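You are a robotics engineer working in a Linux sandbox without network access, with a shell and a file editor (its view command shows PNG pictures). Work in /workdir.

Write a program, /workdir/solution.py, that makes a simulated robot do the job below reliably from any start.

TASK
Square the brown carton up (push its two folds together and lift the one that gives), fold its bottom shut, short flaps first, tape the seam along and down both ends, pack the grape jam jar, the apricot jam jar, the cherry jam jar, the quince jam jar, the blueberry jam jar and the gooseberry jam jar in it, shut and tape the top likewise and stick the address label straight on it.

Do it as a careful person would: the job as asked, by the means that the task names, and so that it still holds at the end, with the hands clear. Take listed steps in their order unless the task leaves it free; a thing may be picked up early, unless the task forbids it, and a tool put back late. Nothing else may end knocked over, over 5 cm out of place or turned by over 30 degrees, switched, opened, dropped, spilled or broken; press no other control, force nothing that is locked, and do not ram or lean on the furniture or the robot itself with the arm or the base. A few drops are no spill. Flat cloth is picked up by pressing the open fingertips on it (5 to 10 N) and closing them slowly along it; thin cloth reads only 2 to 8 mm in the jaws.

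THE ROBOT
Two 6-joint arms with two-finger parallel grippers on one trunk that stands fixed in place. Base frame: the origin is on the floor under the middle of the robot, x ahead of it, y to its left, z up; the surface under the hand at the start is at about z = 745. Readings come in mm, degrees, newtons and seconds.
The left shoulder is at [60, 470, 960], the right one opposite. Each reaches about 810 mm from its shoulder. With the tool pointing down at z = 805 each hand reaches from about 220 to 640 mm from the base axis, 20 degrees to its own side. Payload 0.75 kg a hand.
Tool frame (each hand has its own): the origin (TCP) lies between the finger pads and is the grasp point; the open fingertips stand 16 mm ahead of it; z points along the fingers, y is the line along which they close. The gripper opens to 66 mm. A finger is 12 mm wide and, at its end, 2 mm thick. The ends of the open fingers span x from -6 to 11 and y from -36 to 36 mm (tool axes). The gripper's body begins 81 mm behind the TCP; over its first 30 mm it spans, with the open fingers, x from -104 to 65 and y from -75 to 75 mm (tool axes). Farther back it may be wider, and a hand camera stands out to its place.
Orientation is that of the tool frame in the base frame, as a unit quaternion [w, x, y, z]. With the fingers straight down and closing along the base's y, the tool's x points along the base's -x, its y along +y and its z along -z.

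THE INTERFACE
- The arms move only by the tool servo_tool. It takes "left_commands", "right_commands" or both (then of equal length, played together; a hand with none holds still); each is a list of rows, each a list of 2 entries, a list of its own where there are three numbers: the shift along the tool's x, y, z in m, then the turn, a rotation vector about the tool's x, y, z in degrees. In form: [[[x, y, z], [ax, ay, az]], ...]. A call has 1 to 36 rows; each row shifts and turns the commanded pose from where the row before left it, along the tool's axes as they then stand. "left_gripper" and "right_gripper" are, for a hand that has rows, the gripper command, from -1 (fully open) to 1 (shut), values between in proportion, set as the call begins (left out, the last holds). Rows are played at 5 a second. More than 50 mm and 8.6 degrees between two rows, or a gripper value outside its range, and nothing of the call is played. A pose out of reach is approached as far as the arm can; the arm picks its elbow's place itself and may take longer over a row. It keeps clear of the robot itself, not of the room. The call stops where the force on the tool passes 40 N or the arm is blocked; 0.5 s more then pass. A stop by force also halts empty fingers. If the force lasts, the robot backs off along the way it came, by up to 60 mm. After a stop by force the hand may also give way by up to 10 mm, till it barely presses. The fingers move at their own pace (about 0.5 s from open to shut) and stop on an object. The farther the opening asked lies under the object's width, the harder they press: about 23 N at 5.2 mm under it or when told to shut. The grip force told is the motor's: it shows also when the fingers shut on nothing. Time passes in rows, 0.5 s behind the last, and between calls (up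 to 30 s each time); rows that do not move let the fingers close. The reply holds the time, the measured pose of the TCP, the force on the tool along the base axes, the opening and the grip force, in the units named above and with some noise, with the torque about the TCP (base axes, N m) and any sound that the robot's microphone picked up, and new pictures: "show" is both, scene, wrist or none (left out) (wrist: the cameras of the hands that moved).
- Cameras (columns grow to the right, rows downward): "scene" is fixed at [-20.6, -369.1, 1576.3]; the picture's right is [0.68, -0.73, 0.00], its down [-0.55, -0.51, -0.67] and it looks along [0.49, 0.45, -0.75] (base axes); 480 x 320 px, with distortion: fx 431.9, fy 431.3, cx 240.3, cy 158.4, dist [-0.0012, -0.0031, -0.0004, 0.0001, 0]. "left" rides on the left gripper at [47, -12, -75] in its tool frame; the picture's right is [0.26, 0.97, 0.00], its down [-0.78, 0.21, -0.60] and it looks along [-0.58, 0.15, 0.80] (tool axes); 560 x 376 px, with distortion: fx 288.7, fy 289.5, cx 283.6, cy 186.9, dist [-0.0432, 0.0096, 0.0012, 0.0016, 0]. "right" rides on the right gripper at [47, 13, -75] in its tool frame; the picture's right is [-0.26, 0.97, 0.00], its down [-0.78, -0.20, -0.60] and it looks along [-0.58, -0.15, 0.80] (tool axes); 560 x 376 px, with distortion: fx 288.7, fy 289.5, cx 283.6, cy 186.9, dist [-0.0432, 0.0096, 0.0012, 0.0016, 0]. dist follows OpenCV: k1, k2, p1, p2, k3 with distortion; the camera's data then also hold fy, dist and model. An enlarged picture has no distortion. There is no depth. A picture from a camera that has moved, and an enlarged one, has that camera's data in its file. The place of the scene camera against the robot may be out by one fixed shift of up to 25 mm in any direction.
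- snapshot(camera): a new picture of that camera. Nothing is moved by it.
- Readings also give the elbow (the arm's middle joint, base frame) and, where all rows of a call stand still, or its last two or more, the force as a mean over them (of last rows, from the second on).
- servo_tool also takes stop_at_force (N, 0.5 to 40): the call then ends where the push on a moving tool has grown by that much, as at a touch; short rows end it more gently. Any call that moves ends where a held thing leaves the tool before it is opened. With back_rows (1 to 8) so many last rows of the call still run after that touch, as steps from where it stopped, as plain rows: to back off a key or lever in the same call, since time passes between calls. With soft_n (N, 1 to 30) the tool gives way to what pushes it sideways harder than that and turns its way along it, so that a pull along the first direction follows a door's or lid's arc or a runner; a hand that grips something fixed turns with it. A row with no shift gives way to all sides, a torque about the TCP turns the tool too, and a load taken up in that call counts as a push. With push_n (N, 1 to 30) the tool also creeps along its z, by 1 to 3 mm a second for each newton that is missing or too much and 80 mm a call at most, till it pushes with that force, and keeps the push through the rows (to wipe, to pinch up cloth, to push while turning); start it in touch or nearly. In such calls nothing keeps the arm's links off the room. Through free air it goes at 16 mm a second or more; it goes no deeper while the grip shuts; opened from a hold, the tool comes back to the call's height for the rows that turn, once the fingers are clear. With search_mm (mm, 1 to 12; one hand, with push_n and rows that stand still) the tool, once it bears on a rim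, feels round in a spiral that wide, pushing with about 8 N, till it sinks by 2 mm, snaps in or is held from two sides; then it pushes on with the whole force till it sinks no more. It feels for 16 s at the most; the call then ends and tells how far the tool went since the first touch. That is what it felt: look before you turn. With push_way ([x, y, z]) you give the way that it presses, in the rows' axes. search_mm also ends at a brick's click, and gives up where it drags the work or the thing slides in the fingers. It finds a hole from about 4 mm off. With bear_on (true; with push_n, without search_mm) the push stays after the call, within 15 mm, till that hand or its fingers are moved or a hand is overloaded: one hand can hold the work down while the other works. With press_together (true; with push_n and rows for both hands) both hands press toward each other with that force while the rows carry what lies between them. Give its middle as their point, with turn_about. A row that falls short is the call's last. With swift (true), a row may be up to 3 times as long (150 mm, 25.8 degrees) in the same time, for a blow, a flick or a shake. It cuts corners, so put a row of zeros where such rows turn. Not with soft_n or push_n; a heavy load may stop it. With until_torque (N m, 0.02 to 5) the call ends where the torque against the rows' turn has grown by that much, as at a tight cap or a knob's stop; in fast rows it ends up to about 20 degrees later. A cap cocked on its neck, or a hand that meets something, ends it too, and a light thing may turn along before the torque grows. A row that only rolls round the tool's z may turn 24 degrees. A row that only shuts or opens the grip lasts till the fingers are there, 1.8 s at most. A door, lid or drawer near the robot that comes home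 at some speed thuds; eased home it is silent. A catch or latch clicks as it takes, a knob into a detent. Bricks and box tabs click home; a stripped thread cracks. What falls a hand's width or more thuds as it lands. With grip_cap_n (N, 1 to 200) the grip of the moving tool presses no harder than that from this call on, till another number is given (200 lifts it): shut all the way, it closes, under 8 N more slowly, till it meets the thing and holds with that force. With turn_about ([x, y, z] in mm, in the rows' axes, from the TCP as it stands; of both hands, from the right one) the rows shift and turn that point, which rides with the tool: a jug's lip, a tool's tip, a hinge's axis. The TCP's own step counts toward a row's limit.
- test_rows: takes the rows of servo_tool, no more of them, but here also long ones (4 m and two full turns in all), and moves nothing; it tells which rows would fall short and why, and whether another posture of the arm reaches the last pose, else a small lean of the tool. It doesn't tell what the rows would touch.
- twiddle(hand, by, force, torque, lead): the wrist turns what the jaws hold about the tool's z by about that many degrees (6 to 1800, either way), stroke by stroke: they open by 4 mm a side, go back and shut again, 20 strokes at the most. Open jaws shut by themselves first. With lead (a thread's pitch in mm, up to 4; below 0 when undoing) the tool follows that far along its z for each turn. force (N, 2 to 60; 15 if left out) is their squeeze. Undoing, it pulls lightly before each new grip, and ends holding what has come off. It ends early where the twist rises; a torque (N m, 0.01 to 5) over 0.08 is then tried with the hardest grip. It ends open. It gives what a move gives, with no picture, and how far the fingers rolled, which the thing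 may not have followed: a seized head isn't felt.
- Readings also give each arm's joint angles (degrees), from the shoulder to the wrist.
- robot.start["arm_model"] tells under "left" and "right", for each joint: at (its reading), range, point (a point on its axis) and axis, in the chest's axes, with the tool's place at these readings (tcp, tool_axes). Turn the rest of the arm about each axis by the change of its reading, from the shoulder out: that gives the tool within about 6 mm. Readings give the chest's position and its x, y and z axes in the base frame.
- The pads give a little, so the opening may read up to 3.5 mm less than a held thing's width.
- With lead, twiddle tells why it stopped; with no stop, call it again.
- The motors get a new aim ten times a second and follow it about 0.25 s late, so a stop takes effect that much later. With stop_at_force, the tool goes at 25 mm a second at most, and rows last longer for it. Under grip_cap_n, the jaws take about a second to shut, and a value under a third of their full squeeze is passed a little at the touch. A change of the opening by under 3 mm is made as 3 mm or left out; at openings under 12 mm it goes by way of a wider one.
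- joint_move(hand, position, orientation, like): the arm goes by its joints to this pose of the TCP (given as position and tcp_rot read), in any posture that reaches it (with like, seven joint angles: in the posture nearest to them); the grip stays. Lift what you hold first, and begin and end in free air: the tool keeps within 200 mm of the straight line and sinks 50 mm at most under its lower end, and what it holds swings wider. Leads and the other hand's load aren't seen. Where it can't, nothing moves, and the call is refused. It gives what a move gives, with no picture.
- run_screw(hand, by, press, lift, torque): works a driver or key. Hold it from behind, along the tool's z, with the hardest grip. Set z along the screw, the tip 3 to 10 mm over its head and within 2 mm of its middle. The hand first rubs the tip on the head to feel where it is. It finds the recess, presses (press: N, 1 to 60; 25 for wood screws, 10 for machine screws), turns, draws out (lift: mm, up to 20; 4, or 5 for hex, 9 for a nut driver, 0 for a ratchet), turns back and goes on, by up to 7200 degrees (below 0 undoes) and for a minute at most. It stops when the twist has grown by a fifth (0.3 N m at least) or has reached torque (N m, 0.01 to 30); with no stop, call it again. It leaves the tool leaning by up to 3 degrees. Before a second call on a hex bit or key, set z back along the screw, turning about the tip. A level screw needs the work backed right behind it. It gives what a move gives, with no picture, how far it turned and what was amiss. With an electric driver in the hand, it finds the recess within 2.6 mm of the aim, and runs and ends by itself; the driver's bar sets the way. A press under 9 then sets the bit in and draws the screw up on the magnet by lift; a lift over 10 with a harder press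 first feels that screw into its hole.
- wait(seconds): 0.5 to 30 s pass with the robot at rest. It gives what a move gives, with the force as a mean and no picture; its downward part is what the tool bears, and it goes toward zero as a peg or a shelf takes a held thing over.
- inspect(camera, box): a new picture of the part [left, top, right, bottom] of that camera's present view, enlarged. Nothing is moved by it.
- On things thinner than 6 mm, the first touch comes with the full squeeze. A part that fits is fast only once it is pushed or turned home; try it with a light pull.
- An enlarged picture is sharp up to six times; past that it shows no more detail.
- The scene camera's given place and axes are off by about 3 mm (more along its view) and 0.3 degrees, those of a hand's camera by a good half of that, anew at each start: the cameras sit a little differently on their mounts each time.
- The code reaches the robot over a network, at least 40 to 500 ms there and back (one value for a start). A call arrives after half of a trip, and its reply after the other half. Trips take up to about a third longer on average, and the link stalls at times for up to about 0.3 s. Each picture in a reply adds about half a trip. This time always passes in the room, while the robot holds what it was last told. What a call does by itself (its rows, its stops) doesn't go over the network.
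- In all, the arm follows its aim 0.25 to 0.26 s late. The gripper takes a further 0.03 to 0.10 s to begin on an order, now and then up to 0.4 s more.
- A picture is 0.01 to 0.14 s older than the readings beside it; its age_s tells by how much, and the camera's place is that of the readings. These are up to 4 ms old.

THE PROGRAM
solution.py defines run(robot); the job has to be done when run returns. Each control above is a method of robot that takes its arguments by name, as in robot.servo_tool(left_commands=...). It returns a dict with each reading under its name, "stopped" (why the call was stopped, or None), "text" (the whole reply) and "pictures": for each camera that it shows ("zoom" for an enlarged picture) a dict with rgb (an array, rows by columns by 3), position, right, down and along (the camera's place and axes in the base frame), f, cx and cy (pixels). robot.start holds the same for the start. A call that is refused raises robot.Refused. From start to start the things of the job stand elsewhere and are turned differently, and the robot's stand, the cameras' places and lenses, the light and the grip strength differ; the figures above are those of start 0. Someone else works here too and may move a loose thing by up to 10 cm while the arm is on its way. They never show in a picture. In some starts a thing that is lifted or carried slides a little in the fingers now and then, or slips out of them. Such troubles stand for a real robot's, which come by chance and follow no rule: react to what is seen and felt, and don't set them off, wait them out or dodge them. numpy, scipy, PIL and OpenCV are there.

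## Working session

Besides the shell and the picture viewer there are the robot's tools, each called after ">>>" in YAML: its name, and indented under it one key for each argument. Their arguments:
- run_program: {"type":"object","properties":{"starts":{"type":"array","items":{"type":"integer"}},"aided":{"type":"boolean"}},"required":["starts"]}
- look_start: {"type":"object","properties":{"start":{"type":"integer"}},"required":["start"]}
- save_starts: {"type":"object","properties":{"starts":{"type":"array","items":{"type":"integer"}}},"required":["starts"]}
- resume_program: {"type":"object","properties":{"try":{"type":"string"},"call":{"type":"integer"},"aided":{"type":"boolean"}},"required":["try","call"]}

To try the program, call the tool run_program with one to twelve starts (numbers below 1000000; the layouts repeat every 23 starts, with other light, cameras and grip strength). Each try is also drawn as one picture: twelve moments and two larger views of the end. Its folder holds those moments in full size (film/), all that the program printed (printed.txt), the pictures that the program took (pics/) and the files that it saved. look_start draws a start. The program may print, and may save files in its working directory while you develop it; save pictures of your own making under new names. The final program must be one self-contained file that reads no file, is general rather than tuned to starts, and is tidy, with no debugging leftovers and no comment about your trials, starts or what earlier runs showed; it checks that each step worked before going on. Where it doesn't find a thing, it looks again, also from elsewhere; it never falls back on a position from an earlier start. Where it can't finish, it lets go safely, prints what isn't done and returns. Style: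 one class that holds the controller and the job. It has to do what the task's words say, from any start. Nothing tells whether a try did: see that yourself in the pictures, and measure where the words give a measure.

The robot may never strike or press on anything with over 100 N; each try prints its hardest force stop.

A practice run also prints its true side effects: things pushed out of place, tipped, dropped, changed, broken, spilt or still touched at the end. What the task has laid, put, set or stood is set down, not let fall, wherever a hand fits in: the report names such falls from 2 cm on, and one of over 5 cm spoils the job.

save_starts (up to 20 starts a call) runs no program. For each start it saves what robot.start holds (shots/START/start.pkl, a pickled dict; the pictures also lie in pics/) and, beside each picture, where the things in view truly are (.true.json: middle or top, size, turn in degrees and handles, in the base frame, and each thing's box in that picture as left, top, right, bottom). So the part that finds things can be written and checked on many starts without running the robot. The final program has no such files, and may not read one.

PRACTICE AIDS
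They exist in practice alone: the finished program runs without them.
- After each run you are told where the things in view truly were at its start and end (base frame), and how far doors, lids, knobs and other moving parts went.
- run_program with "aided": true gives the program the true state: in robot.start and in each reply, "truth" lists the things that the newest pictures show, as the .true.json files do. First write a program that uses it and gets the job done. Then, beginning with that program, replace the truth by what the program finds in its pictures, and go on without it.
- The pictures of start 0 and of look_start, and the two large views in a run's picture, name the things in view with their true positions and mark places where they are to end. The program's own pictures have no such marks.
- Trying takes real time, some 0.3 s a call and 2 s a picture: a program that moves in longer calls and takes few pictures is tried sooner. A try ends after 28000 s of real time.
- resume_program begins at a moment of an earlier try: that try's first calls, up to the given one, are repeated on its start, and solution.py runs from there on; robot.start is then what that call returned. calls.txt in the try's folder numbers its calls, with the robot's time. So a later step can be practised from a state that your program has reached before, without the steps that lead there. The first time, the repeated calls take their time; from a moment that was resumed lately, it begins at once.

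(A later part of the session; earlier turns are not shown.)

```bash
cd /workdir && cat p1_geo.py
```

```text
"""Set up a flat carton, pack six jam jars in it, tape it shut and label it."""
from functools import partial
from itertools import product

import cv2
import numpy as np
from scipy.optimize import least_squares, linear_sum_assignment
from scipy.spatial.transform import Rotation

HANDS = ("left", "right")
SIDE = {"left": -1, "right": 1}
EX, EY, EZ = np.eye(3)
TABLE = 745.0

# The arm: its six joints leave out the third reading, which never moves.
LIMITS = np.array([[-175, 175], [-104, 70], [2, 178], [-175, 175], [-105, 126], [-175, 175.0]])
PEDESTAL, UPPER_ARM, FOREARM, HAND, ELBOW_BEND = 127.0, 305.94, 300.0, 199.7, 11.31
FRICTION = np.array([0.245, 0.19, 0.41, 0.09, 0.09, 0.26])
FRICTION_OF_LOAD = np.array([0, 0.37, 0, 0, 0, 0])
SOFTNESS = np.array([0.65, 0.169, 0.144, 0.58, 0.412, 0.93])
LEVERS = np.array([8, 8, 6, 3, 3.5, 0.8])
TIP = np.array([3, 0, 16.0])
CAMERA = np.array([47, 0, -75.0])
NO_LOAD = 0.0, np.zeros(3), np.zeros((0, 3))

# The carton: half its inner length and width, its board, and its flaps (long, short).
LONG, SHORT, BOARD = 100.0, 70.0, 3.5
HINGE, FLAP = (48.5, 44.5), (70.0, 71.0)
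OPEN, SHUT = (0, 0, 0, 0), (90, 90, 90, 90)

# The jars in the order of packing, and where they go in the carton.
JARS = ("grape", "apricot", "cherry", "quince", "blueberry", "gooseberry")
SLOTS = ((1, -1), (-1, -1), (1, 1), (-1, 1), (0, -1), (0, 1))
JAR_RADIUS, JAR_HEIGHT, LID_LEVEL = 25.0, 57.0, TABLE + 67

# The tape gun in its own frame: from the middle of the handle, x toward the roller and z along the roll's axis.
ROLL, ROLLER = np.array([126, 24, 0.0]), np.array([234.5, -34, 0.0])
GUN_LEVEL, GUN_MASS, GUN_CENTRE = TABLE + 29, 0.62, np.array([109, 28, 0.0])

LABEL_LENGTH, LABEL_WIDTH, LABEL_LEVEL = 114.0, 76.0, TABLE + 75


# ---------------------------------------------------------------------- vectors and poses

def vec(*a):
    return np.array(a, float)


def unit(v):
    return np.asarray(v, float) / np.linalg.norm(v)


def rot(axis, degrees=1.0):
    return cv2.Rodrigues(np.asarray(axis, float) * np.radians(degrees))[0]


def rotvec(R):
    return Rotation.from_matrix(R).as_rotvec(degrees=True)


def cos(degrees):
    return np.cos(np.radians(degrees))


def sin(degrees):
    return np.sin(np.radians(degrees))


def wrap(degrees):
    return (degrees + 180) % 360 - 180


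def heading(yaw):
    return vec(cos(yaw), sin(yaw), 0)


def yaw_of(way):
    return np.degrees(np.arctan2(way[1], way[0]))


def slant(toward, lean):
    """The way down, leaning by so many degrees toward a level way."""
    return toward * sin(lean) - EZ * cos(lean)


def frame(z, x=None, y=None):
    """Axes with the given z, and x or y as near as may be to the one given."""
    z = unit(z)
    if x is None:
        x = np.cross(y, z)
    x = unit(x - z * (z @ x))
    return np.c_[x, np.cross(z, x), z]


def down(yaw=0.0, pitch=0.0, roll=0.0):
    """Tool axes with the fingers down; a negative pitch leans them toward the yaw's way."""
    return rot(EZ, yaw) @ rot(EY, pitch) @ rot(EX, roll) @ np.diag([-1.0, 1, -1])


def tips_at(point, R):
    """The pose that has the middle of the fingertips at the point."""
    return point - R @ TIP, R


def moved(pose, by):
    return pose[0] + by, pose[1]


def backed(pose, distance):
    return moved(pose, -distance * pose[1][:, 2])


def fork(point, way, lean, side, roll, width):
    """The rear finger's pad at the point, to push along a level way; the hand leans back, and aside by `side`."""
    R = rot(way, side) @ frame(slant(way, lean), x=roll * np.cross(way, EZ))
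    across = R[:, 1] * np.sign(R[:, 1] @ way)
    return tips_at(point + across * width / 2 + 6 * abs(sin(side)) * EZ, R)


def claw(point, way, aside, rise, roll):
    """One open finger's pad at the point, facing along the way and upward; the hand comes in from aside."""
    face = (way * cos(12) - aside * sin(12)) * cos(22) + EZ * sin(22)
    level = unit(np.cross(EZ, face))
    level *= np.sign(level @ aside)
    upward = np.cross(face, level)
    back = level * cos(rise) + upward * np.sign(upward[2]) * sin(rise)
    R = frame(-back * cos(5) - face * sin(5), y=roll * (face * cos(5) - back * sin(5)))
    return tips_at(point + R @ vec(-6 * np.sign(R[:, 0] @ way), 33 * roll, 0), R)


def looking(target, yaw, rise, distance, roll=0):
    """The pose from which the hand's camera sees the target clear of the fingers."""
    way = slant(heading(yaw), 90 - rise)
    R = rot(way, roll) @ down(yaw, rise - 66)
    return target - distance * way - R @ CAMERA, R


def line(start, waypoints, step=30.0, turn=6.0, about=TIP):
    """Poses along straight legs, on which the tool point `about` moves evenly."""
    (p0, R0), poses = start, []
    for p, R in waypoints:
        v, a, b = rotvec(R0.T @ R), p0 + R0 @ about, p + R @ about
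        n = int(np.ceil(max(1, np.linalg.norm(p - p0) / step, np.linalg.norm(v) / turn)))
        for t in np.arange(1, n + 1) / n:
            Rt = R0 @ rot(v, t)
            poses.append((a + (b - a) * t - Rt @ about, Rt))
        p0, R0 = p, R
    return poses


def best(options, score, enough=10.0):
    """The first option that scores enough, else the best one, with its score."""
    top = None, -999.0
    for option in options:
        value = score(option)
        if value >= enough:
            return option, value
        if value > top[1] + 0.3:
            top = option, value
    return top


# ---------------------------------------------------------------------- the arms

def arm_at(hand, tilt=(0, 0)):
    """An arm's side, shoulder and base axes, with its pedestal tilted about x and y."""
    axes = rot((*tilt, 0))
    return SIDE[hand], vec(60, -470 * SIDE[hand], 960 - PEDESTAL) + PEDESTAL * axes[:, 2], axes


AS_READ = {hand: arm_at(hand) for hand in HANDS}


def chain(arm, q):
    """Elbow, wrist, tool axes and joint axes at these joint angles."""
    s, shoulder, base = arm
    R1 = base @ rot(EZ, s * q[0])
    R3 = R1 @ rot(EY, q[1] + q[2])
    R4 = R3 @ rot(EZ, s * q[3])
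    R = R4 @ rot(EY, q[4]) @ rot(EZ, s * q[5])
    elbow = shoulder + R1 @ vec(sin(q[1] + ELBOW_BEND), 0, cos(q[1] + ELBOW_BEND)) * UPPER_ARM
    axes = np.array([s * R1[:, 2], R1[:, 1], R1[:, 1], s * R3[:, 2], R4[:, 1], s * R[:, 2]])
    return elbow, elbow + R3[:, 2] * FOREARM, R, axes


def fk(arm, q):
    _, wrist, R, _ = chain(arm, q)
    return wrist + R[:, 2] * HAND, R


def ik(arm, pose, near=None, flip=0):
    """Joint angles for a pose: those nearest to `near`, else with the given wrist flip; None if out of reach."""
    (s, shoulder, base), (p, R) = arm, pose
    w = (p - R[:, 2] * HAND - shoulder) @ base
    d = np.linalg.norm(w)
    if not 60 < d < UPPER_ARM + FOREARM - 1:
        return None
    lift = np.degrees(np.arccos((UPPER_ARM**2 + d * d - FOREARM**2) / (2 * UPPER_ARM * d)))
    bend = np.degrees(np.arccos((UPPER_ARM**2 + FOREARM**2 - d * d) / (2 * UPPER_ARM * FOREARM)))
    q1, q2, q3 = yaw_of(w), np.degrees(np.arccos(w[2] / d)) - lift - ELBOW_BEND, 180 - bend + ELBOW_BEND
    M = (base @ rot(EZ, q1) @ rot(EY, q2 + q3)).T @ R
    q4, q5, q6 = yaw_of(M[:, 2]), np.degrees(np.arccos(np.clip(M[2, 2], -1, 1))), yaw_of((-M[2, 0], M[2, 1]))
    both = [vec(s * q1, q2, q3, s * q4, q5, s * q6),
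            vec(s * q1, q2, q3, s * wrap(q4 + 180), -q5, s * wrap(q6 + 180))]
    if near is None:
        return both[flip]
    return min((near + wrap(q - near) for q in both), key=lambda q: abs(q - near).sum())


def follow(arm, poses, q):
    """Joint angles along the poses, going on from q; None if one is out of reach."""
    angles = []
    for pose in poses:
        q = None if q is None else ik(arm, pose, q)
        if q is None:
            return None
        angles.append(q)
    return np.array(angles)


def margin(q):
    """Degrees left to the nearest joint limit."""
    return -999.0 if q is None else min((q - LIMITS[:, 0]).min(), (LIMITS[:, 1] - q).min())


def comfort(angles):
    """How far a run of joint angles keeps from the limits, a straight wrist and a straight elbow."""
    if angles is None:
        return -999.0
    return 2 * min(margin(angles) - 6, (angles[:, 4] * np.sign(angles[0, 4])).min() - 10, angles[:, 2].min() - 28)


def sag(arm, q, load, push):
    """Degrees by which each joint gives way to gravity and to the tool's push.

    The load is a mass and its place in the tool; the push is a force in the base frame and its place in the tool.
    """
    elbow, wrist, R, axes = chain(arm, q)
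    shoulder, weight = arm[1], -9.81 * EZ
    forces = [((shoulder + elbow) / 2, 0.55 * weight), ((elbow + wrist) / 2, 0.78 * weight),
              (wrist + R @ vec(-9, 0, 95), 0.87 * weight), (wrist + R @ (load[1] + HAND * EZ), load[0] * weight),
              (wrist + R @ (push[3:] + HAND * EZ), -push[:3])]
    places, forces = np.array(forces).transpose(1, 0, 2)
    pivots = zip([shoulder] * 2 + [elbow] + [wrist] * 3, (0, 0, 1, 2, 2, 2), axes)
    return SOFTNESS * [np.cross(places[k:] - pivot, forces[k:]).sum(0) @ axis for pivot, k, axis in pivots] / 1000


# ---------------------------------------------------------------------- shapes and distances

def block(low, high, place=(0, 0, 0), axes=np.eye(3)):
    """A box from corner to corner in the given frame, as its middle, axes and half sizes."""
    low, high = vec(*low), vec(*high)
    return place + axes @ (low + high) / 2, axes, abs(high - low) / 2


def skin(blocks, spacing=20.0):
    """Points all over the faces of the blocks."""
    points = []
    for middle, axes, half in blocks:
        grid = np.stack(np.meshgrid(*[np.linspace(-1, 1, 2 + int(2 * h / spacing)) for h in half]), -1).reshape(-1, 3)
        points.append(middle + (grid[abs(grid).max(1) == 1] * half) @ axes.T)
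    return np.concatenate(points)


def gaps(points, blocks):
    """Each point's distance from the nearest block; negative inside one."""
    out = np.full(len(points), 99.0)
    centre, radius = (points.max(0) + points.min(0)) / 2, np.linalg.norm(np.ptp(points, axis=0)) / 2
    for middle, axes, half in blocks:
        if (abs((centre - middle) @ axes) - half).max() < radius + 40:
            d = abs((points - middle) @ axes) - half
            out = np.minimum(out, np.sqrt((np.maximum(d, 0) ** 2).sum(1)) + np.minimum(d.max(1), 0))
    return out


# The gripper's body in the tool frame: rail, hand camera, depth camera and motor.
BODY = [block((-22, -75, -108), (22, 75, -81)), block((20, -28, -104), (65, 28, -76)),
        block((-104, -23, -147), (-40, 23, -103)), block((-42, -32, -200), (28, 32, -108))]
BODY_SKIN = skin(BODY, 24)
PLATFORM = block((-300, -700, 774), (184, 700, 840))
TABLE_TOP = block((0, -900, TABLE - 99), (999, 900, TABLE))
GUN = [block((-65, -11, -15), (70, 11, 15)), block((70, -30, -29), (180, 78, 29)),
       block((150, -47, -29), (246, 0, 29))]


def finger_skin(width):
    """Points on the edges of both tapered fingers, from their tips back."""
    t = np.linspace(0, 90, 10)
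    x, inner, outer = np.minimum(6 + 0.33 * t, 30), 0.09 * t, np.minimum(2 + 0.42 * t, 24)
    return np.stack([np.c_[TIP[0] + a * x, b * (width / 2 + y), TIP[2] - t]
                     for a in (-1, 1) for b in (-1, 1) for y in (inner, outer)], 1).reshape(-1, 3)


def clearance(arm, q, blocks, width=66.0):
    """The distance of hand and forearm from the blocks; only the fingers may come down to the table."""
    elbow, wrist, R, _ = chain(arm, q)
    hand = wrist + (np.r_[BODY_SKIN, finger_skin(width)] + HAND * EZ) @ R.T
    return min(gaps(hand, blocks).min(), gaps(np.linspace(wrist, elbow, 9), blocks).min() - 42,
               hand[:len(BODY_SKIN), 2].min() - TABLE)


def arm_blocks(arm, q):
    elbow, wrist, R, _ = chain(arm, q)
    p = wrist + HAND * R[:, 2]
    return [(p + R @ middle, R, half) for middle, _, half in BODY] + [
        block((-20, -45, -81), (20, 45, -20), p, R),
        block((-40, -40, -30), (40, 40, FOREARM), wrist, frame(elbow - wrist, x=EZ + 0.01))]


# ---------------------------------------------------------------------- the carton

def carton(x, y, yaw, roll=0, skew=90, upper=OPEN, lower=OPEN):
    """A carton's state. Its own z runs from the lower to the upper flaps; `skew` is 90 when it is square.

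    The flaps are given by how far they are folded in, on the walls at its -y, +x, +y and -x.
    """
    return vec(x, y, yaw, roll, skew, *upper, *lower)


def carton_corners(state):
    side = vec(cos(state[4]), sin(state[4]), 0)
    return [a * LONG * EX + b * SHORT * side for a, b in ((-1, -1), (1, -1), (1, 1), (-1, 1))]


def own_plates(state):
    """The four walls and the eight flaps as blocks, in the carton's own frame."""
    corners, walls, flaps = carton_corners(state), [], [[], []]
    for k in range(4):
        a, b = corners[k], corners[(k + 1) % 4]
        half, hinge = (LONG, SHORT)[k % 2], HINGE[k % 2]
        along = (b - a) / (2 * half)
        axes = np.array([[along[0], -along[1], 0], [along[1], along[0], 0], [0, 0, 1]])
        middle = (a + b) / 2 - BOARD / 2 * axes[:, 1]
        walls.append((middle, axes, vec(half, BOARD / 2, hinge)))
        for end, sign in enumerate((1, -1)):
            turned = axes @ rot(EX, -sign * state[5 + 4 * end + k])
            flaps[end].append((middle + sign * (hinge * EZ + FLAP[k % 2] / 2 * turned[:, 2]), turned,
                               vec(half - 2, BOARD / 2, FLAP[k % 2] / 2)))
    return walls + flaps[0] + flaps[1]


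def carton_pose(state, own=None):
    """The carton's middle and axes as it rests on the table."""
    K = rot(EZ, state[2]) @ rot(EX, state[3])
    lowest = min(K[2] @ middle - abs(K[2] @ axes) @ half for middle, axes, half in own or own_plates(state))
    return vec(state[0], state[1], TABLE - lowest), K


def plates(state):
    own = own_plates(state)
    M, K = carton_pose(state, own)
    return [(M + K @ middle, K @ axes, half) for middle, axes, half in own]


def hinge_of(M, way, long):
    """The middle of the upper hinge whose flap folds along the way."""
    return M - ((SHORT if long else LONG) + BOARD / 2) * way + HINGE[not long] * EZ


def on_flap(M, way, long, angle, radius):
    """A point on the outside of that flap, folded in by the angle."""
    return hinge_of(M, way, long) + rot(np.cross(EZ, way), angle) @ (radius * EZ - BOARD / 2 * way)


def pinching(M, way, long, angle, radius, along, lean, roll):
    """The jaws on that flap, from above and leaning along it."""
    edge = np.cross(EZ, way)
    turn = rot(edge, angle)
    return tips_at(hinge_of(M, way, long) + turn @ (radius * EZ + along * edge),
                   turn @ frame(slant(edge, lean), y=roll * way))
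```

```bash
cd /workdir && cat p3_ctl.py
```

```text
class Packer:
    """The controller of both arms, the camera work and the job.

    Whatever goes wrong in a step raises RuntimeError; the step is then tried anew from a fresh look.
    """

    def __init__(self, robot):
        self.robot, self.last = robot, robot.start
        self.arm = dict(AS_READ)
        self.errors = {hand: np.zeros(14) for hand in HANDS}
        self.load = {hand: NO_LOAD for hand in HANDS}
        self.command, self.q, self.slack, self.push = {}, {}, {}, {}
        self.things = {"unseen": [block((0, -900, 0), (900, 900, TABLE + 110)),
                                  block((0, -320, 0), (20, 320, 400), vec(590, 0, TABLE), rot(EY, 20))]}
        self.box = self.gun = self.gun_home = self.grasp = self.label = None
        self.jars = {}
        for hand in HANDS:
            self.resync(hand)

    # ------------------------------------------------------------------ arm control

    def call(self, tool, **arguments):
        reply = getattr(self.robot, tool)(**arguments)
        if "left_position" in reply:
            self.last = reply
        return reply

    def read_pose(self, hand):
        w, x, y, z = self.last[hand + "_tcp_rot"]
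        return vec(*self.last[hand + "_position"]), Rotation.from_quat([x, y, z, w]).as_matrix()

    def read_joints(self, hand):
        q = np.delete(vec(*self.last[hand + "_joint angles"]), 2)
        exact = ik(AS_READ[hand], self.read_pose(hand), q)
        return q if exact is None or abs(exact - q).max() > 1 else exact

    def measured(self, hand):
        """Where the tool truly is."""
        return fk(self.arm[hand], self.read_joints(hand) + self.errors[hand][:6])

    def aim(self, hand):
        """Where the tool was last meant to be."""
        return fk(self.arm[hand], self.q[hand])

    def lag(self, hand, spot=TIP):
        """How far a point of the tool is from where it was meant to be."""
        (p, R), (p0, R0) = self.measured(hand), self.aim(hand)
        return p + R @ spot - p0 - R0 @ spot

    def resync(self, hand):
        """Take the present pose as the commanded one, as the robot does after a stop."""
        self.command[hand] = self.read_pose(hand)
        self.q[hand] = self.read_joints(hand) + self.errors[hand][:6]
        self.slack[hand], self.push[hand] = np.zeros(6), np.r_[0, 0, 0, TIP]

    def motor_pose(self, hand):
        """The pose to command so that the soft joints come to their aim against gravity, friction and the push."""
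        give = sag(self.arm[hand], self.q[hand], self.load[hand], self.push[hand])
        drag = (FRICTION + FRICTION_OF_LOAD * abs(give)) * self.slack[hand]
        return fk(AS_READ[hand], self.q[hand] - give + drag - self.errors[hand][:6])

    def check(self, reply, hands):
        short = [hand for hand in hands if f"{hand} hand out of reach" in reply["text"]]
        for hand in HANDS if reply["stopped"] else short:
            self.resync(hand)
        if reply["stopped"] or short:
            raise RuntimeError(reply["stopped"] or f"the {short[0]} hand fell short")

    def play(self, paths, grips=None, pushes=None, **options):
        """Move the hands through their lists of poses together, let them come to rest, and tell what was heard.

        On the way each hand's push goes over to the one given: a force and, if not the fingertips, its place.
        """
        count, plans, heard = max(len(poses) for poses in paths.values()), {}, ""
        for hand, poses in paths.items():
            angles = follow(self.arm[hand], poses, self.q[hand])
            if angles is None or margin(angles - self.errors[hand][:6]) < 1.5:
                raise RuntimeError(f"the {hand} hand can't reach its place")
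            angles = [self.q[hand], *angles] + [angles[-1]] * (count + 2 - len(poses))
            slack, old, plans[hand] = self.slack[hand], self.push[hand], []
            new = np.r_[(pushes or {}).get(hand, old), TIP][:6]
            for k, (before, q) in enumerate(zip(angles, angles[1:])):
                slack = np.clip(slack + (q - before) / 0.15, -1, 1)
                plans[hand].append((q, slack, old + (new - old) * min(1, (k + 1) / count)))
            plans[hand].append((angles[-1], np.zeros(6), new))
        for first in range(0, count + 3, 36):
            arguments = dict(options)
            for hand, plan in plans.items():
                rows = arguments[hand + "_commands"] = []
                for self.q[hand], self.slack[hand], self.push[hand] in plan[first:first + 36]:
                    (p0, R0), (p, R) = self.command[hand], self.motor_pose(hand)
                    share = 1 / max(1, np.linalg.norm(p - p0) / 49, np.linalg.norm(rotvec(R0.T @ R)) / 8.5)
                    shift, turn = share * (p - p0), share * rotvec(R0.T @ R)
                    rows.append([(shift @ R0 / 1000).tolist(), turn.tolist()])
                    self.command[hand] = p0 + shift, R0 @ rot(turn)
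                if hand in (grips or {}):
                    arguments[hand + "_gripper"] = float(1 - np.clip(grips[hand], 0, 66) / 33)
            reply = self.call("servo_tool", **arguments)
            self.check(reply, paths)
            heard += str(reply.get("heard", ""))
        return heard

    def move(self, hand, *waypoints, step=20.0, turn=6.0, about=TIP, grip=None, push=None, **options):
        poses = line(self.aim(hand), waypoints or [self.aim(hand)] * 2, step, turn, about)
        return self.play({hand: poses}, None if grip is None else {hand: grip},
                         None if push is None else {hand: np.r_[push, about]}, **options)

    def move_both(self, makers, *keys, step=12.0, grip=None, pushes=None):
        """Both hands go in step through the poses that their makers give for the keys."""
        paths = {hand: [self.aim(hand)] for hand in HANDS}
        for key in keys:
            legs = {hand: line(paths[hand][-1], [makers[hand](*key)], step) for hand in HANDS}
            count = max(len(leg) for leg in legs.values())
            for hand, leg in legs.items():
                (p0, R0), (p, R) = paths[hand][-1], leg[-1]
                paths[hand] += [tips_at((p0 + R0 @ TIP) * (1 - t) + (p + R @ TIP) * t, R0 @ rot(rotvec(R0.T @ R), t))
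                                for t in np.arange(1, count + 1) / count]
        self.play({hand: poses[1:] for hand, poses in paths.items()},
                  None if grip is None else dict.fromkeys(HANDS, grip), pushes)

    def shift(self, hand, by, **options):
        return self.move(hand, moved(self.aim(hand), by), **options)

    def grip(self, hand, width, **options):
        self.move(hand, grip=width, **options)
        return self.last[hand + "_gripper_width"]

    def settle(self, hand, within=1.2):
        """In free air, close up on the aim."""
        for _ in range(4):
            if np.linalg.norm(self.lag(hand)) < within:
                return
            error = self.q[hand] - self.read_joints(hand) - self.errors[hand][:6]
            self.slack[hand] = np.sign(error) * (abs(error) * LEVERS > within / 4)
            self.play({hand: [self.aim(hand)]})

    def bear(self, hand, force, spot=TIP, most=12.0):
        """Press with the force, and tell how far from the aim the surface was met; the aim goes there."""
        way, total = unit(force), 0.0
        self.move(hand, push=force, about=spot)
        for _ in range(3):
            further = np.clip(total + self.lag(hand, spot) @ way, -most, most) - total
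            if abs(further) < 1.5:
                break
            self.shift(hand, further * way, step=3)
            total += further
        return total * way

    def swing(self, hand, q):
        """Go straight to these joint angles, by the joints."""
        before = self.q[hand]
        self.q[hand], self.slack[hand], self.push[hand] = q, np.zeros(6), np.r_[0, 0, 0, TIP]
        position, axes = self.motor_pose(hand)
        x, y, z, w = Rotation.from_matrix(axes).as_quat().tolist()
        try:
            reply = self.call("joint_move", hand=hand, position=position.tolist(), orientation=[w, x, y, z],
                              like=np.insert(q - self.errors[hand][:6], 2, 0).tolist())
        except self.robot.Refused:
            self.q[hand] = before
            return False
        self.command[hand] = position, axes
        self.check(reply, [hand])
        if abs(self.read_joints(hand) + self.errors[hand][:6] - q).max() > 15:
            self.q[hand] = ik(self.arm[hand], self.aim(hand), self.read_joints(hand))
            raise RuntimeError(f"the {hand} arm came into another posture")
        return True

    # ------------------------------------------------------------------ planning

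    def fixed(self, *but):
        """Blocks round everything on the table but the carton and the things named."""
        return [PLATFORM] + [b for name, blocks in self.things.items() if name not in but for b in blocks]

    def other_arm(self, hand):
        other = HANDS[hand == "left"]
        return arm_blocks(self.arm[other], self.q[other])

    def suits(self, hand, poses, blocks=None, width=66.0, q=None):
        """How well a path suits the arm (below 0: not at all), and its joint angles in the best posture."""
        arm = self.arm[hand]
        if any(ik(arm, pose) is None for pose in poses):
            return -999.0, None
        poses = line(poses[0], poses, 35, 12)
        firsts = [ik(arm, poses[0], flip=flip) for flip in (0, 1)] if q is None else [q]
        angles = max((follow(arm, poses, first) for first in firsts), key=comfort)
        value, blocks = comfort(angles), self.fixed() if blocks is None else blocks
        if value > -15 and blocks:
            value = min(value, min(clearance(arm, q, blocks, width) for q in angles) - 3)
        return value, angles

    def choose(self, hand, maker, options, keys, blocks=None, width=66.0):
        """The maker of poses bound to the option that suits the arm at the keys, and how well it does."""
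        def score(option):
            return self.suits(hand, [maker(*option, *key) for key in keys], blocks, width)[0]

        option, value = best(options, score)
        self.note("choose", hand, round(value), option)
        return partial(maker, *option or ()), value

    def plan(self, hand, *arguments, **options):
        maker, value = self.choose(hand, *arguments, **options)
        if value < -8:
            raise RuntimeError(f"the {hand} hand has no room")
        return maker

    def room(self, hand, q, blocks):
        """The distance of the arm and its load from the blocks."""
        room, points = clearance(self.arm[hand], q, blocks), self.load[hand][2]
        if len(points):
            p, R = fk(self.arm[hand], q)
            room = min(room, gaps(p + points @ R.T, blocks).min())
        return room

    def route(self, hand, goal):
        """Joint angles by way of which the arm gets to the goal through free air."""
        arm, start = self.arm[hand], self.q[hand]
        blocks = self.fixed() + self.other_arm(hand) + [TABLE_TOP] + ([] if self.box is None else plates(self.box))
        ends = [(q, self.room(hand, q, blocks)) for q in (start, goal)]

        def free(a, b):
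            return all(self.room(hand, q, blocks) >= min(30, *[room - 3 + abs(q - end).max() / 2 for end, room in ends])
                       for q in np.linspace(a, b, 3 + int(abs(b - a).max() / 3))[1:-1])

        def exits(q):
            pose = fk(arm, q)
            ways = [ik(arm, moved(backed(pose, back), up * EZ), q)
                    for up, back in ((70, 0), (50, 50), (0, 80), (150, 0), (130, 80))]
            return [[]] + [[way] for way in ways if margin(way) > 6 and free(q, way)]

        if free(start, goal):
            return [goal]
        random = np.random.default_rng(0)
        pairs = sorted(product(exits(start), exits(goal)), key=lambda pair: len(pair[0] + pair[1]))
        for attempt in range(len(pairs) + 600):
            (out, back), between = pairs[attempt % len(pairs)], []
            if attempt >= len(pairs):
                share = random.random(6) if attempt % 2 else random.random()
                q = start + (goal - start) * share + random.normal([0, -15, -10, 0, 0, 0], [15, 15, 15, 20, 20, 20])
                if margin(q) < 8 or abs(q[4]) < 12 or q[2] < 30 or self.room(hand, q, blocks) < 30:
                    continue
                between = [q]
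            legs = (out or [start]) + between + (back or [goal])
            if all(free(a, b) for a, b in zip(legs, legs[1:])):
                return out + between + back + [goal]
        raise RuntimeError(f"the {hand} arm finds no free way")

    def go(self, hand, *poses):
        """Travel through free air to the first pose, in the posture that suits all of them best."""
        value, angles = self.suits(hand, poses, [])
        if value < -10:
            raise RuntimeError(f"the {hand} hand can't reach its place")
        legs = self.route(hand, angles[0])
        while legs:
            if self.swing(hand, legs[0]):
                legs.pop(0)
            elif abs(legs[0] - self.q[hand]).max() > 8:
                legs.insert(0, (legs[0] + self.q[hand]) / 2)
            else:
                raise RuntimeError(f"the {hand} arm finds no free way")

    def go_both(self, makers, keys):
        for hand in HANDS:
            self.go(hand, *[makers[hand](*key) for key in keys])

    def park(self, hand):
        self.go(hand, (vec(290, -400 * SIDE[hand], 1060), down(0)))
```

```bash
cd /workdir && cat core.py
```

```text
"""Set up a flat carton, pack six jam jars in it, tape it shut and label it."""
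import itertools

import cv2
import numpy as np
from scipy.optimize import least_squares
from scipy.spatial.transform import Rotation

HANDS = ("left", "right")
EX, EY, EZ = np.eye(3)
TABLE = 745.0

# The arm: its six joints leave out the third reading, which never moves.
SIDE = {"left": -1, "right": 1}
SHOULDER = {"left": np.array([60, 470, 960.0]), "right": np.array([60, -470, 960.0])}
LIMITS = np.array([[-175, 175], [-104, 70], [2, 178], [-175, 175], [-105, 126], [-175, 175.0]])
UPPER_ARM, FOREARM, HAND, ELBOW_BEND = 305.94, 300.0, 199.7, 11.31
FRICTION = np.array([0.245, 0.19, 0.41, 0.09, 0.09, 0.26])
FRICTION_OF_LOAD = np.array([0, 0.37, 0, 0, 0, 0])
SOFTNESS = np.array([0.65, 0.169, 0.144, 0.58, 0.412, 0.93])
LEVERS = np.array([8, 8, 6, 3, 3.5, 0.8])
TIP = np.array([3, 0, 16.0])
NO_LOAD = 0.0, np.zeros(3)

# The carton's half sizes outside, and its board.
LONG, SHORT, HIGH, BOARD = 103.5, 73.5, 48.5, 3.5


def vec(*a):
    return np.array(a, float)


def unit(v):
    return np.asarray(v, float) / np.linalg.norm(v)


def rot(axis, degrees):
    return cv2.Rodrigues(np.asarray(axis, float) * np.radians(degrees))[0]


def rotvec(R):
    return Rotation.from_matrix(R).as_rotvec(degrees=True)


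def cos(degrees):
    return np.cos(np.radians(degrees))


def sin(degrees):
    return np.sin(np.radians(degrees))


def wrap(degrees):
    return (degrees + 180) % 360 - 180


def frame(z, x=None, y=None):
    """Axes with the given z, and x or y as near as may be to the one given."""
    z = unit(z)
    if x is None:
        x = np.cross(y, z)
    x = unit(x - z * (z @ x))
    return np.c_[x, np.cross(z, x), z]


def down(yaw=0.0, pitch=0.0, roll=0.0):
    """Tool axes with the fingers down; a negative pitch leans them toward the yaw's way."""
    return rot(EZ, yaw) @ rot(EY, pitch) @ rot(EX, roll) @ np.diag([-1.0, 1, -1])


def chain(hand, q):
    """Elbow, wrist, tool axes and joint axes at these joint angles."""
    s = SIDE[hand]
    R1 = rot(EZ, s * q[0])
    R3 = R1 @ rot(EY, q[1] + q[2])
    R4 = R3 @ rot(EZ, s * q[3])
    R = R4 @ rot(EY, q[4]) @ rot(EZ, s * q[5])
    elbow = SHOULDER[hand] + R1 @ rot(EY, q[1] + ELBOW_BEND) @ EZ * UPPER_ARM
    axes = np.array([s * EZ, R1[:, 1], R1[:, 1], s * R3[:, 2], R4[:, 1], s * R[:, 2]])
    return elbow, elbow + R3[:, 2] * FOREARM, R, axes


def fk(hand, q):
    _, wrist, R, _ = chain(hand, q)
    return wrist + R[:, 2] * HAND, R


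def ik(hand, p, R, near=None, flip=0):
    """Joint angles for a pose: those nearest to `near`, else with the given wrist flip."""
    s = SIDE[hand]
    w = p - R[:, 2] * HAND - SHOULDER[hand]
    d = np.linalg.norm(w)
    if not 60 < d < UPPER_ARM + FOREARM - 1:
        return None
    q1 = np.degrees(np.arctan2(w[1], w[0]))
    lift = np.degrees(np.arccos((UPPER_ARM**2 + d * d - FOREARM**2) / (2 * UPPER_ARM * d)))
    bend = np.degrees(np.arccos((UPPER_ARM**2 + FOREARM**2 - d * d) / (2 * UPPER_ARM * FOREARM)))
    q2 = np.degrees(np.arctan2(np.hypot(w[0], w[1]), w[2])) - lift - ELBOW_BEND
    q3 = 180 - bend + ELBOW_BEND
    M = (rot(EZ, q1) @ rot(EY, q2 + q3)).T @ R
    q4, q6 = np.degrees([np.arctan2(M[1, 2], M[0, 2]), np.arctan2(M[2, 1], -M[2, 0])])
    q5 = np.degrees(np.arccos(np.clip(M[2, 2], -1, 1)))
    both = [vec(s * q1, q2, q3, s * q4, q5, s * q6),
            vec(s * q1, q2, q3, s * wrap(q4 + 180), -q5, s * wrap(q6 + 180))]
    if near is None:
        return both[flip]
    return min((near + wrap(q - near) for q in both), key=lambda q: abs(q - near).sum())


def margin(q):
    """Degrees left to the nearest joint limit."""
    return -999.0 if q is None else min((q - LIMITS[:, 0]).min(), (LIMITS[:, 1] - q).min())


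def sag(hand, q, load, push):
    """Degrees by which each joint gives way to gravity and to the tool's push.

    The load is a mass and its place in the tool; the push is a force in the base frame and its place in the tool.
    """
    elbow, wrist, R, axes = chain(hand, q)
    shoulder, weight = SHOULDER[hand], -9.81 * EZ
    forces = [((shoulder + elbow) / 2, 0.55 * weight), ((elbow + wrist) / 2, 0.78 * weight),
              (wrist + R @ vec(-9, 0, 95), 0.87 * weight), (wrist + R @ (load[1] + HAND * EZ), load[0] * weight),
              (wrist + R @ (push[3:] + HAND * EZ), -push[:3])]
    places, forces = np.array(forces).transpose(1, 0, 2)
    pivots = zip([shoulder] * 2 + [elbow] + [wrist] * 3, (0, 0, 1, 2, 2, 2), axes)
    return SOFTNESS * [np.cross(places[k:] - pivot, forces[k:]).sum(0) @ axis for pivot, k, axis in pivots] / 1000


def carton_boxes(middle, axes, bottom=70.0, top=70.0):
    """The carton with its flaps standing out by so much; its x is the long way and its z goes to the top."""
    return [block((-LONG, -SHORT, -HIGH - bottom), (LONG, SHORT, HIGH + top), middle, axes)]


def block(low, high, place=(0, 0, 0), axes=np.eye(3)):
    """A box from corner to corner in the given frame, as its middle, axes and half sizes."""
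    low, high = vec(*low), vec(*high)
    return place + axes @ (low + high) / 2, axes, abs(high - low) / 2


def skin(box, spacing=15.0):
    """Points all over the faces of a box."""
    middle, axes, half = box
    grid = np.stack(np.meshgrid(*[np.linspace(-1, 1, 2 + int(2 * h / spacing)) for h in half]), -1).reshape(-1, 3)
    return middle + (grid[abs(grid).max(1) == 1] * half) @ axes.T


def gaps(points, boxes):
    """Each point's distance from the nearest box; negative inside one."""
    out = np.full(len(points), 999.0)
    for middle, axes, half in boxes:
        d = abs((points - middle) @ axes) - half
        out = np.minimum(out, np.sqrt((np.maximum(d, 0) ** 2).sum(1)) + np.minimum(d.max(1), 0))
    return out


# The gripper's body in the tool frame: rail, hand camera, depth camera and motor.
BODY = [block((-22, -75, -108), (22, 75, -81)), block((20, -28, -104), (65, 28, -76)),
        block((-104, -23, -147), (-40, 23, -103)), block((-42, -32, -200), (28, 32, -108))]
BODY_SKIN = np.concatenate([skin(box, 22) for box in BODY])
PLATFORM = block((-300, -700, 770), (188, 700, 845))


def finger_skin(width, start=0.0):
    """Points on the edges of both tapered fingers, from `start` mm behind their tips."""
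    t = np.linspace(start, 90, 7)
    x, inner, outer = np.minimum(6 + 0.33 * t, 30), 0.09 * t, np.minimum(2 + 0.42 * t, 24)
    return np.concatenate([np.c_[TIP[0] + a * x, b * (width / 2 + y), TIP[2] - t]
                           for a in (-1, 1) for b in (-1, 1) for y in (inner, outer)])


def arm_shape(hand, q, width=66.0, start=0.0):
    """Points and radii that cover the gripper and the forearm."""
    elbow, wrist, R, _ = chain(hand, q)
    tool = wrist + (np.r_[BODY_SKIN, finger_skin(width, start)] + HAND * EZ) @ R.T
    links = np.linspace(wrist, elbow, 9)
    return np.r_[tool, links], np.r_[np.zeros(len(tool)), np.full(len(links), 42.0)]


def clearance(hand, q, boxes, width=66.0, start=0.0):
    points, radii = arm_shape(hand, q, width, start)
    return (gaps(points, boxes) - radii).min()


def follow(hand, poses, q):
    """Joint angles along the poses, going on from q; None if one is out of reach."""
    out = []
    for p, R in poses:
        q = ik(hand, p, R, q)
        if q is None:
            return None
        out.append(q)
    return np.array(out)


def ease(hand, poses, boxes=(), width=66.0, start=0.0, q=None):
    """How well a path suits the arm (below 0: not at all), and its joint angles in the best posture."""
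    best = -999.0, None
    for first in [q] if q is not None else [ik(hand, *poses[0], flip=f) for f in (0, 1)]:
        angles = None if first is None else follow(hand, poses, first)
        if angles is not None:
            value = min(2 * ((angles - LIMITS[:, 0]).min() - 6), 2 * ((LIMITS[:, 1] - angles).min() - 6),
                        2 * (abs(angles[:, 4]).min() - 10), 2 * (angles[:, 2].min() - 28))
            if value > best[0]:
                best = value, angles
    if best[0] > -20 and len(boxes):
        best = min([best[0]] + [clearance(hand, q, boxes, width, start) - 4 for q in best[1]]), best[1]
    return best


def arms_apart(q):
    """Least distance between the two arms at these joint angles."""
    elbow, wrist, R, _ = chain("left", q["left"])
    p = wrist + HAND * R[:, 2]
    boxes = [(p + R @ middle, R, half) for middle, _, half in BODY]
    boxes += [block((-20, -45, -81), (20, 45, -20), p, R),
              block((-40, -40, -30), (40, 40, FOREARM), wrist, frame(elbow - wrist, x=EZ + 0.01))]
    return clearance("right", q["right"], boxes)


def project(view, points):
    """Pixels of base-frame points in a view; points behind the camera land far outside."""
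    X = (np.asarray(points, float) - view["C"]) @ view["R"]
    z = np.maximum(X[..., 2], 1e-3)
    x, y = np.clip(X[..., 0] / z, -2, 2), np.clip(X[..., 1] / z, -2, 2)
    k1, k2, p1, p2, _ = view["dist"]
    r2 = x * x + y * y
    g = 1 + k1 * r2 + k2 * r2 * r2
    return np.stack([view["cx"] + view["f"] * (x * g + 2 * p1 * x * y + p2 * (r2 + 2 * x * x)),
                     view["cy"] + view["fy"] * (y * g + p1 * (r2 + 2 * y * y) + 2 * p2 * x * y)], -1)


def sample(image, pixels, nearest=False):
    """The image's values at an array of pixels; zero outside."""
    u = np.asarray(pixels, np.float32)
    flat = u if u.ndim == 3 else u.reshape(1, -1, 2)
    out = cv2.remap(image, flat[..., 0], flat[..., 1], cv2.INTER_NEAREST if nearest else cv2.INTER_LINEAR)
    return out.reshape(u.shape[:-1] + image.shape[2:])


class Packer:
    """The controller of both arms, the camera work and the job."""

    def __init__(self, robot):
        self.robot = robot
        self.last = robot.start
        self.offset = {h: np.zeros(6) for h in HANDS}
        self.mount = {h: np.zeros(6) for h in HANDS}
        self.load = {h: NO_LOAD for h in HANDS}
        self.held = {h: () for h in HANDS}
        self.command, self.q, self.slack, self.push = {}, {}, {}, {}
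        for hand in HANDS:
            self.resync(hand)

    # ------------------------------------------------------------------ arm control

    def call(self, tool, **arguments):
        reply = getattr(self.robot, tool)(**arguments)
        if "left_position" in reply:
            self.last = reply
        return reply

    def read_joints(self, hand):
        return np.delete(np.array(self.last[hand + "_joint angles"], float), 2)

    def read_pose(self, hand):
        w, x, y, z = self.last[hand + "_tcp_rot"]
        return vec(*self.last[hand + "_position"]), Rotation.from_quat([x, y, z, w]).as_matrix()

    def measured(self, hand):
        """Where the tool truly is."""
        return fk(hand, self.read_joints(hand) + self.offset[hand])

    def aim(self, hand):
        """Where the tool was last meant to be."""
        return fk(hand, self.q[hand])

    def resync(self, hand):
        """Take the present pose as the commanded one, as the robot does after a stop."""
        self.command[hand] = self.read_pose(hand)
        self.q[hand] = self.read_joints(hand) + self.offset[hand]
        self.slack[hand], self.push[hand] = np.zeros(6), np.r_[0, 0, 0, TIP]

    def motor_pose(self, hand, q, slack):
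        """The pose to command so that the soft joints come to q against gravity, friction and the push."""
        give = sag(hand, q, self.load[hand], self.push[hand])
        return fk(hand, q - give + (FRICTION + FRICTION_OF_LOAD * abs(give)) * slack - self.offset[hand])

    def line(self, start, waypoints, step=30.0, turn=6.0, about=(0, 0, 0)):
        """Poses along straight legs, on which the tool point `about` moves evenly."""
        (p0, R0), poses = start, []
        for p, R in waypoints:
            R = R0 if R is None else R
            v, a, b = rotvec(R0.T @ R), p0 + R0 @ about, p + R @ about
            n = int(np.ceil(max(1, np.linalg.norm(p - p0) / step, np.linalg.norm(v) / turn)))
            for t in np.arange(1, n + 1) / n:
                Rt = R0 @ rot(v, t)
                poses.append((a + (b - a) * t - Rt @ about, Rt))
            p0, R0 = p, R
        return poses

    def track(self, hand, poses, q):
        """Joint angles along the poses, going on from q; None if one is out of reach."""
        out = []
        for p, R in poses:
            q = ik(hand, p, R, q)
            if q is None or margin(q - self.offset[hand]) < 1.5:
                return None
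            out.append(q)
        return out

    def play(self, paths, grips=None, pushes=None, rest=2, show="none", **options):
        """Move the hands through their lists of poses together, and let them come to rest.

        On the way each hand's push goes over to the one given: a force and, if not the fingertips, its place.
        """
        count = max(len(poses) for poses in paths.values())
        plans = {}
        for hand, poses in paths.items():
            angles = self.track(hand, poses, self.q[hand])
            if angles is None:
                raise RuntimeError(f"the {hand} hand can't reach its place")
            angles = [self.q[hand]] + angles
            angles += angles[-1:] * (count + rest - len(poses))
            slack, plans[hand], old = self.slack[hand], [], self.push[hand]
            new = np.r_[(pushes or {}).get(hand, old), TIP][:6]
            for k, (before, q) in enumerate(zip(angles, angles[1:])):
                slack = np.clip(slack + (q - before) / 0.15, -1, 1)
                plans[hand].append((q, slack, old + (new - old) * min(1, (k + 1) / count)))
            if rest:
                plans[hand].append((angles[-1], np.zeros(6), new))
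        total = len(plans[hand])
        for first in range(0, total, 36):
            arguments = dict(options, show=show if first + 36 >= total else "none")
            for hand, plan in plans.items():
                rows = []
                for self.q[hand], self.slack[hand], self.push[hand] in plan[first:first + 36]:
                    (p0, R0), (p, R) = self.command[hand], self.motor_pose(hand, self.q[hand], self.slack[hand])
                    rows.append([(R0.T @ (p - p0) / 1000).tolist(), rotvec(R0.T @ R).tolist()])
                    self.command[hand] = p, R
                arguments[hand + "_commands"] = rows
                if grips and hand in grips:
                    arguments[hand + "_gripper"] = float(1 - np.clip(grips[hand], 0, 66) / 33)
            reply = self.call("servo_tool", **arguments)
            short = [hand for hand in paths if f"{hand} hand out of reach" in reply["text"]]
            if reply["stopped"] or short:
                for hand in paths if reply["stopped"] else short:
                    self.resync(hand)
                break
        return reply

    def move(self, hand, *waypoints, step=30.0, turn=6.0, about=(0, 0, 0), grip=None, **options):
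        poses = self.line(self.aim(hand), waypoints, step, turn, about)
        return self.play({hand: poses}, None if grip is None else {hand: grip}, **options)

    def shift(self, hand, by, **options):
        return self.move(hand, (self.aim(hand)[0] + by, None), **options)

    def grip(self, hand, width, **options):
        self.play({hand: [self.aim(hand)] * 2}, {hand: width}, **options)
        return self.last[hand + "_gripper_width"]

    def settle(self, hand, within=1.2):
        """In free air, close up on the aim."""
        for _ in range(5):
            if np.linalg.norm(self.measured(hand)[0] - self.aim(hand)[0]) < within:
                return
            error = self.q[hand] - self.read_joints(hand) - self.offset[hand]
            self.slack[hand] = np.sign(error) * (abs(error) * LEVERS > within / 4)
            self.play({hand: [self.aim(hand)]})

    def swing(self, hand, q):
        """Go straight to these joint angles, by the joints."""
        self.push[hand] = np.r_[0, 0, 0, TIP]
        position, axes = self.motor_pose(hand, q, 0)
        x, y, z, w = Rotation.from_matrix(axes).as_quat().tolist()
        reply = self.call("joint_move", hand=hand, position=position.tolist(), orientation=[w, x, y, z],
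                          like=np.insert(q - self.offset[hand], 2, 0).tolist())
        self.command[hand], self.q[hand], self.slack[hand] = (position, axes), q, np.zeros(6)
        if reply["stopped"]:
            self.resync(hand)
        return reply

    def room(self, hand, q, boxes):
        """Distance of the arm and its load from the boxes and from the other arm."""
        room = min(clearance(hand, q, boxes), arms_apart({**self.q, hand: q}))
        if len(self.held[hand]):
            p, R = fk(hand, q)
            room = min(room, gaps(p + self.held[hand] @ R.T, boxes).min())
        return room

    def route(self, hand, goal):
        """Joint angles by way of which the arm gets to the goal through free air."""
        start, boxes = self.q[hand], self.obstacles()
        ends = [(q, self.room(hand, q, boxes)) for q in (start, goal)]

        def free(a, b):
            for q in np.linspace(a, b, 3 + int(abs(b - a).max() / 4))[1:-1]:
                need = min([30] + [room - 3 + 0.5 * abs(q - end).max() for end, room in ends])
                if self.room(hand, q, boxes) < need:
                    return False
            return True

        def exits(q):
            p, R = fk(hand, q)
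            ways = [ik(hand, p + up * EZ - back * R[:, 2], R, q) for up, back in ((70, 0), (50, 50), (150, 0), (130, 80))]
            return [[]] + [[way] for way in ways if margin(way) > 6 and free(q, way)]

        random = np.random.default_rng(0)
        pairs = sorted(itertools.product(exits(start), exits(goal)), key=lambda pair: len(pair[0] + pair[1]))
        for attempt in range(len(pairs) + 400):
            out, back = pairs[attempt % len(pairs)]
            between = []
            if attempt >= len(pairs):
                share = random.random(6) if attempt % 2 else random.random()
                q = start + (goal - start) * share + random.normal([0, -15, -10, 0, 0, 0], [15, 15, 15, 20, 20, 20])
                if margin(q) < 8 or abs(q[4]) < 12 or q[2] < 30:
                    continue
                between = [q]
            legs = (out or [start]) + between + (back or [goal])
            if all(free(a, b) for a, b in zip(legs, legs[1:])):
                return out + between + back + [goal]
        raise RuntimeError(f"the {hand} arm finds no free way")

    def travel(self, hand, goal):
        """Go through free air to these joint angles; a leg that is refused is halved."""
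        legs = self.route(hand, goal)
        while legs:
            try:
                self.swing(hand, legs[0])
                legs.pop(0)
            except self.robot.Refused:
                if abs(legs[0] - self.q[hand]).max() < 8:
                    raise RuntimeError(f"the {hand} arm finds no free way") from None
                legs.insert(0, (legs[0] + self.q[hand]) / 2)

    def go(self, hand, *poses):
        """Travel to the first pose, in the posture that suits all of them best."""
        value, angles = ease(hand, self.line(poses[0], poses))
        if value < -10:
            raise RuntimeError(f"the {hand} hand can't reach its place")
        self.travel(hand, angles[0])

    # ------------------------------------------------------------------ cameras

    def view(self, picture, hand=None):
        """A picture with its camera's data; a hand's camera is put where it truly is."""
        axes = np.array([picture["right"], picture["down"], picture["along"]], float).T
        view = {"rgb": picture["rgb"], "hand": hand, "f": picture["f"], "fy": picture.get("fy", picture["f"]),
                "cx": picture["cx"], "cy": picture["cy"], "dist": picture.get("dist", (0,) * 5),
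                "C": vec(*picture["position"]), "R": Rotation.from_matrix(axes).as_matrix()}
        if hand:
            p, R = self.read_pose(hand)
            view["q"] = ik(hand, p, R, self.read_joints(hand))
            view["in_tool"] = (view["C"] - p) @ R, R.T @ view["R"]
            view["clear"] = self.clear_of_fingers(view["rgb"])
            view["C"], view["R"] = self.camera_pose(view, self.offset[hand], self.mount[hand])
        return view

    def camera_pose(self, view, offset, mount):
        p, R = fk(view["hand"], view["q"] + offset)
        place, axes = view["in_tool"]
        return p + R @ (place + mount[:3]), R @ rot(mount[3:], 1) @ axes

    def clear_of_fingers(self, rgb):
        """Mask of a hand's picture without the large black shapes at its lower rim."""
        level = cv2.GaussianBlur(rgb.max(2), (0, 0), 1.5)
        dark = (level < 0.27 * np.percentile(level, 85)).astype(np.uint8)
        dark = cv2.morphologyEx(dark, cv2.MORPH_OPEN, np.ones((5, 5)))
        _, parts = cv2.connectedComponents(dark)
        rim = np.r_[parts[-1], parts[110:, 0], parts[110:, -1]]
        fingers = np.isin(parts, rim[rim > 0]).astype(np.uint8)
        return cv2.erode(1 - fingers, np.ones((7, 7)), borderValue=0)

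    # ------------------------------------------------------------------ survey and calibration

    def survey(self):
        """Pictures of the whole table from both hands, in varied postures."""
        stations = [(330, 440, 1090, 0, 0), (470, 480, 1090, -45, 8), (400, 400, 1100, -100, 5),
                    (300, 330, 1060, -10, -12), (400, 260, 1080, 35, 12), (330, 190, 1050, 95, 0),
                    (370, 170, 1010, 125, 12), (300, 230, 1090, 60, -10)]
        views = [self.view(self.robot.start["pictures"][h], h) for h in HANDS]
        for k, (x, y, z, yaw, pitch) in enumerate(stations):
            paths = {}
            for hand, s in SIDE.items():
                pose = vec(x, -s * y, z), down(s * yaw, pitch)
                paths[hand] = self.line(self.aim(hand), [pose], 36, 6.5)
            reply = self.play(paths, {h: 66 for h in HANDS}, show="wrist")
            views += [self.view(reply["pictures"][h], h) for h in HANDS]
        return views

    def table_features(self, view):
        """SIFT features of the view laid flat on the table: places, rays and descriptors."""
        cell, height = 1.25, TABLE + 5
        x, y = np.meshgrid(np.arange(170, 900, cell), np.arange(-750, 750, cell))
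        plane = np.stack([x, y, np.full_like(x, height)], -1)
        pixels = project(view, plane)
        flat = sample(cv2.cvtColor(view["rgb"], cv2.COLOR_RGB2GRAY), pixels)
        mask = sample(cv2.erode(view["clear"], np.ones((7, 7))), pixels, nearest=True)
        mask[np.linalg.norm(plane - view["C"], axis=-1) > 2.0 * (view["C"][2] - TABLE)] = 0
        sift = cv2.SIFT_create(contrastThreshold=0.01, edgeThreshold=12)
        keys = {(round(k.pt[0]), round(k.pt[1])): k for k in sift.detect(flat, mask) if k.size > 3}
        for key in keys.values():
            key.angle = 0
        keys, descriptors = sift.compute(flat, list(keys.values()))
        if len(keys) < 10:
            return None
        places = np.array([[170 + k.pt[0] * cell, -750 + k.pt[1] * cell, height] for k in keys])
        return places, (places - view["C"]) @ view["R"], np.sqrt(descriptors / descriptors.sum(1, keepdims=True))

    def match_features(self, one, other):
        distance = np.sqrt(np.maximum(2 - 2 * one[2] @ other[2].T, 0))
        distance[np.linalg.norm(one[0][:, None] - other[0], axis=2) > 95] = 2
        best, two = distance.argmin(1), np.partition(distance, 1, axis=1)
        mutual = distance.argmin(0)[best] == np.arange(len(best))
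        i = np.flatnonzero(mutual & (two[:, 0] < np.minimum(0.85 * two[:, 1], 0.55)))
        if len(i) >= 10:
            _, inliers = cv2.findHomography(one[0][i, :2], other[0][best[i], :2], cv2.RANSAC, 2.5)
            if inliers is not None and inliers.sum() >= 10:
                i = i[inliers[:, 0] > 0][:80]
                return one[1][i], other[1][best[i]]
        return None

    def calibrate(self, views):
        """Find the joints' zero errors and the cameras' seats that make all views agree on the table."""
        features = [self.table_features(v) for v in views]
        pairs, rays = [], []
        for a in range(len(views)):
            for b in range(a):
                found = features[a] and features[b] and self.match_features(features[a], features[b])
                if found:
                    pairs += [(a, b)] * len(found[0])
                    rays.append(np.stack(found, 1))
        if len(pairs) < 200:
            return False
        pairs, rays = np.array(pairs), np.concatenate(rays)
        spread = np.tile([1.5, 0.4, 0.4, 3, 3, 3, 1.7, 1.7, 1.7, 0.17, 0.17, 0.17], 2)

        def misfit(x):
            x = dict(zip(HANDS, x.reshape(2, 2, 6)))
            C, R = (np.array(a)[pairs] for a in zip(*[self.camera_pose(v, *x[v["hand"]]) for v in views]))
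            ways = np.einsum("nkij,nkj->nki", R, rays)
            ways /= -ways[..., 2:]
            gap, parallax = (a[:, 0, :2] - a[:, 1, :2] for a in (C + ways * (C[..., 2:] - TABLE), ways))
            size = np.linalg.norm(parallax, axis=1) + 1e-6
            across = (gap[:, 0] * parallax[:, 1] - gap[:, 1] * parallax[:, 0]) / size
            along = (gap * parallax).sum(1) / size
            on_carton = along - 11.5 * size
            return np.r_[across, np.where(abs(on_carton) < 0.5 * abs(along), on_carton, along)]

        x = np.ravel([(self.offset[h], self.mount[h]) for h in HANDS])
        for scale in (30, 15, 8, 4, 2, 1.5, 1, 1, 0.8, 0.8, 0.8, 0.8):
            r = misfit(x)
            J = np.array([misfit(x + d) - r for d in np.eye(24) * 1e-3]).T.clip(-0.05, 0.05) / 1e-3
            weight = 0.1 / (scale**2 + r * r)
            x = x - np.linalg.solve(J.T @ (J * weight[:, None]) + np.diag(spread**-2), J.T @ (weight * r) + x / spread**2)
        for hand, (offset, mount) in zip(HANDS, x.reshape(2, 2, 6)):
            self.q[hand] = self.q[hand] + offset - self.offset[hand]
            self.offset[hand], self.mount[hand] = offset, mount
        for view in views:
            view["C"], view["R"] = self.camera_pose(view, self.offset[view["hand"]], self.mount[view["hand"]])
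        self.note("calibrated", len(pairs), np.median(abs(misfit(x))), x.reshape(2, 12).round(2).tolist())
        return np.median(abs(misfit(x))) < 1.2

    def note(self, *words):
        pass
```

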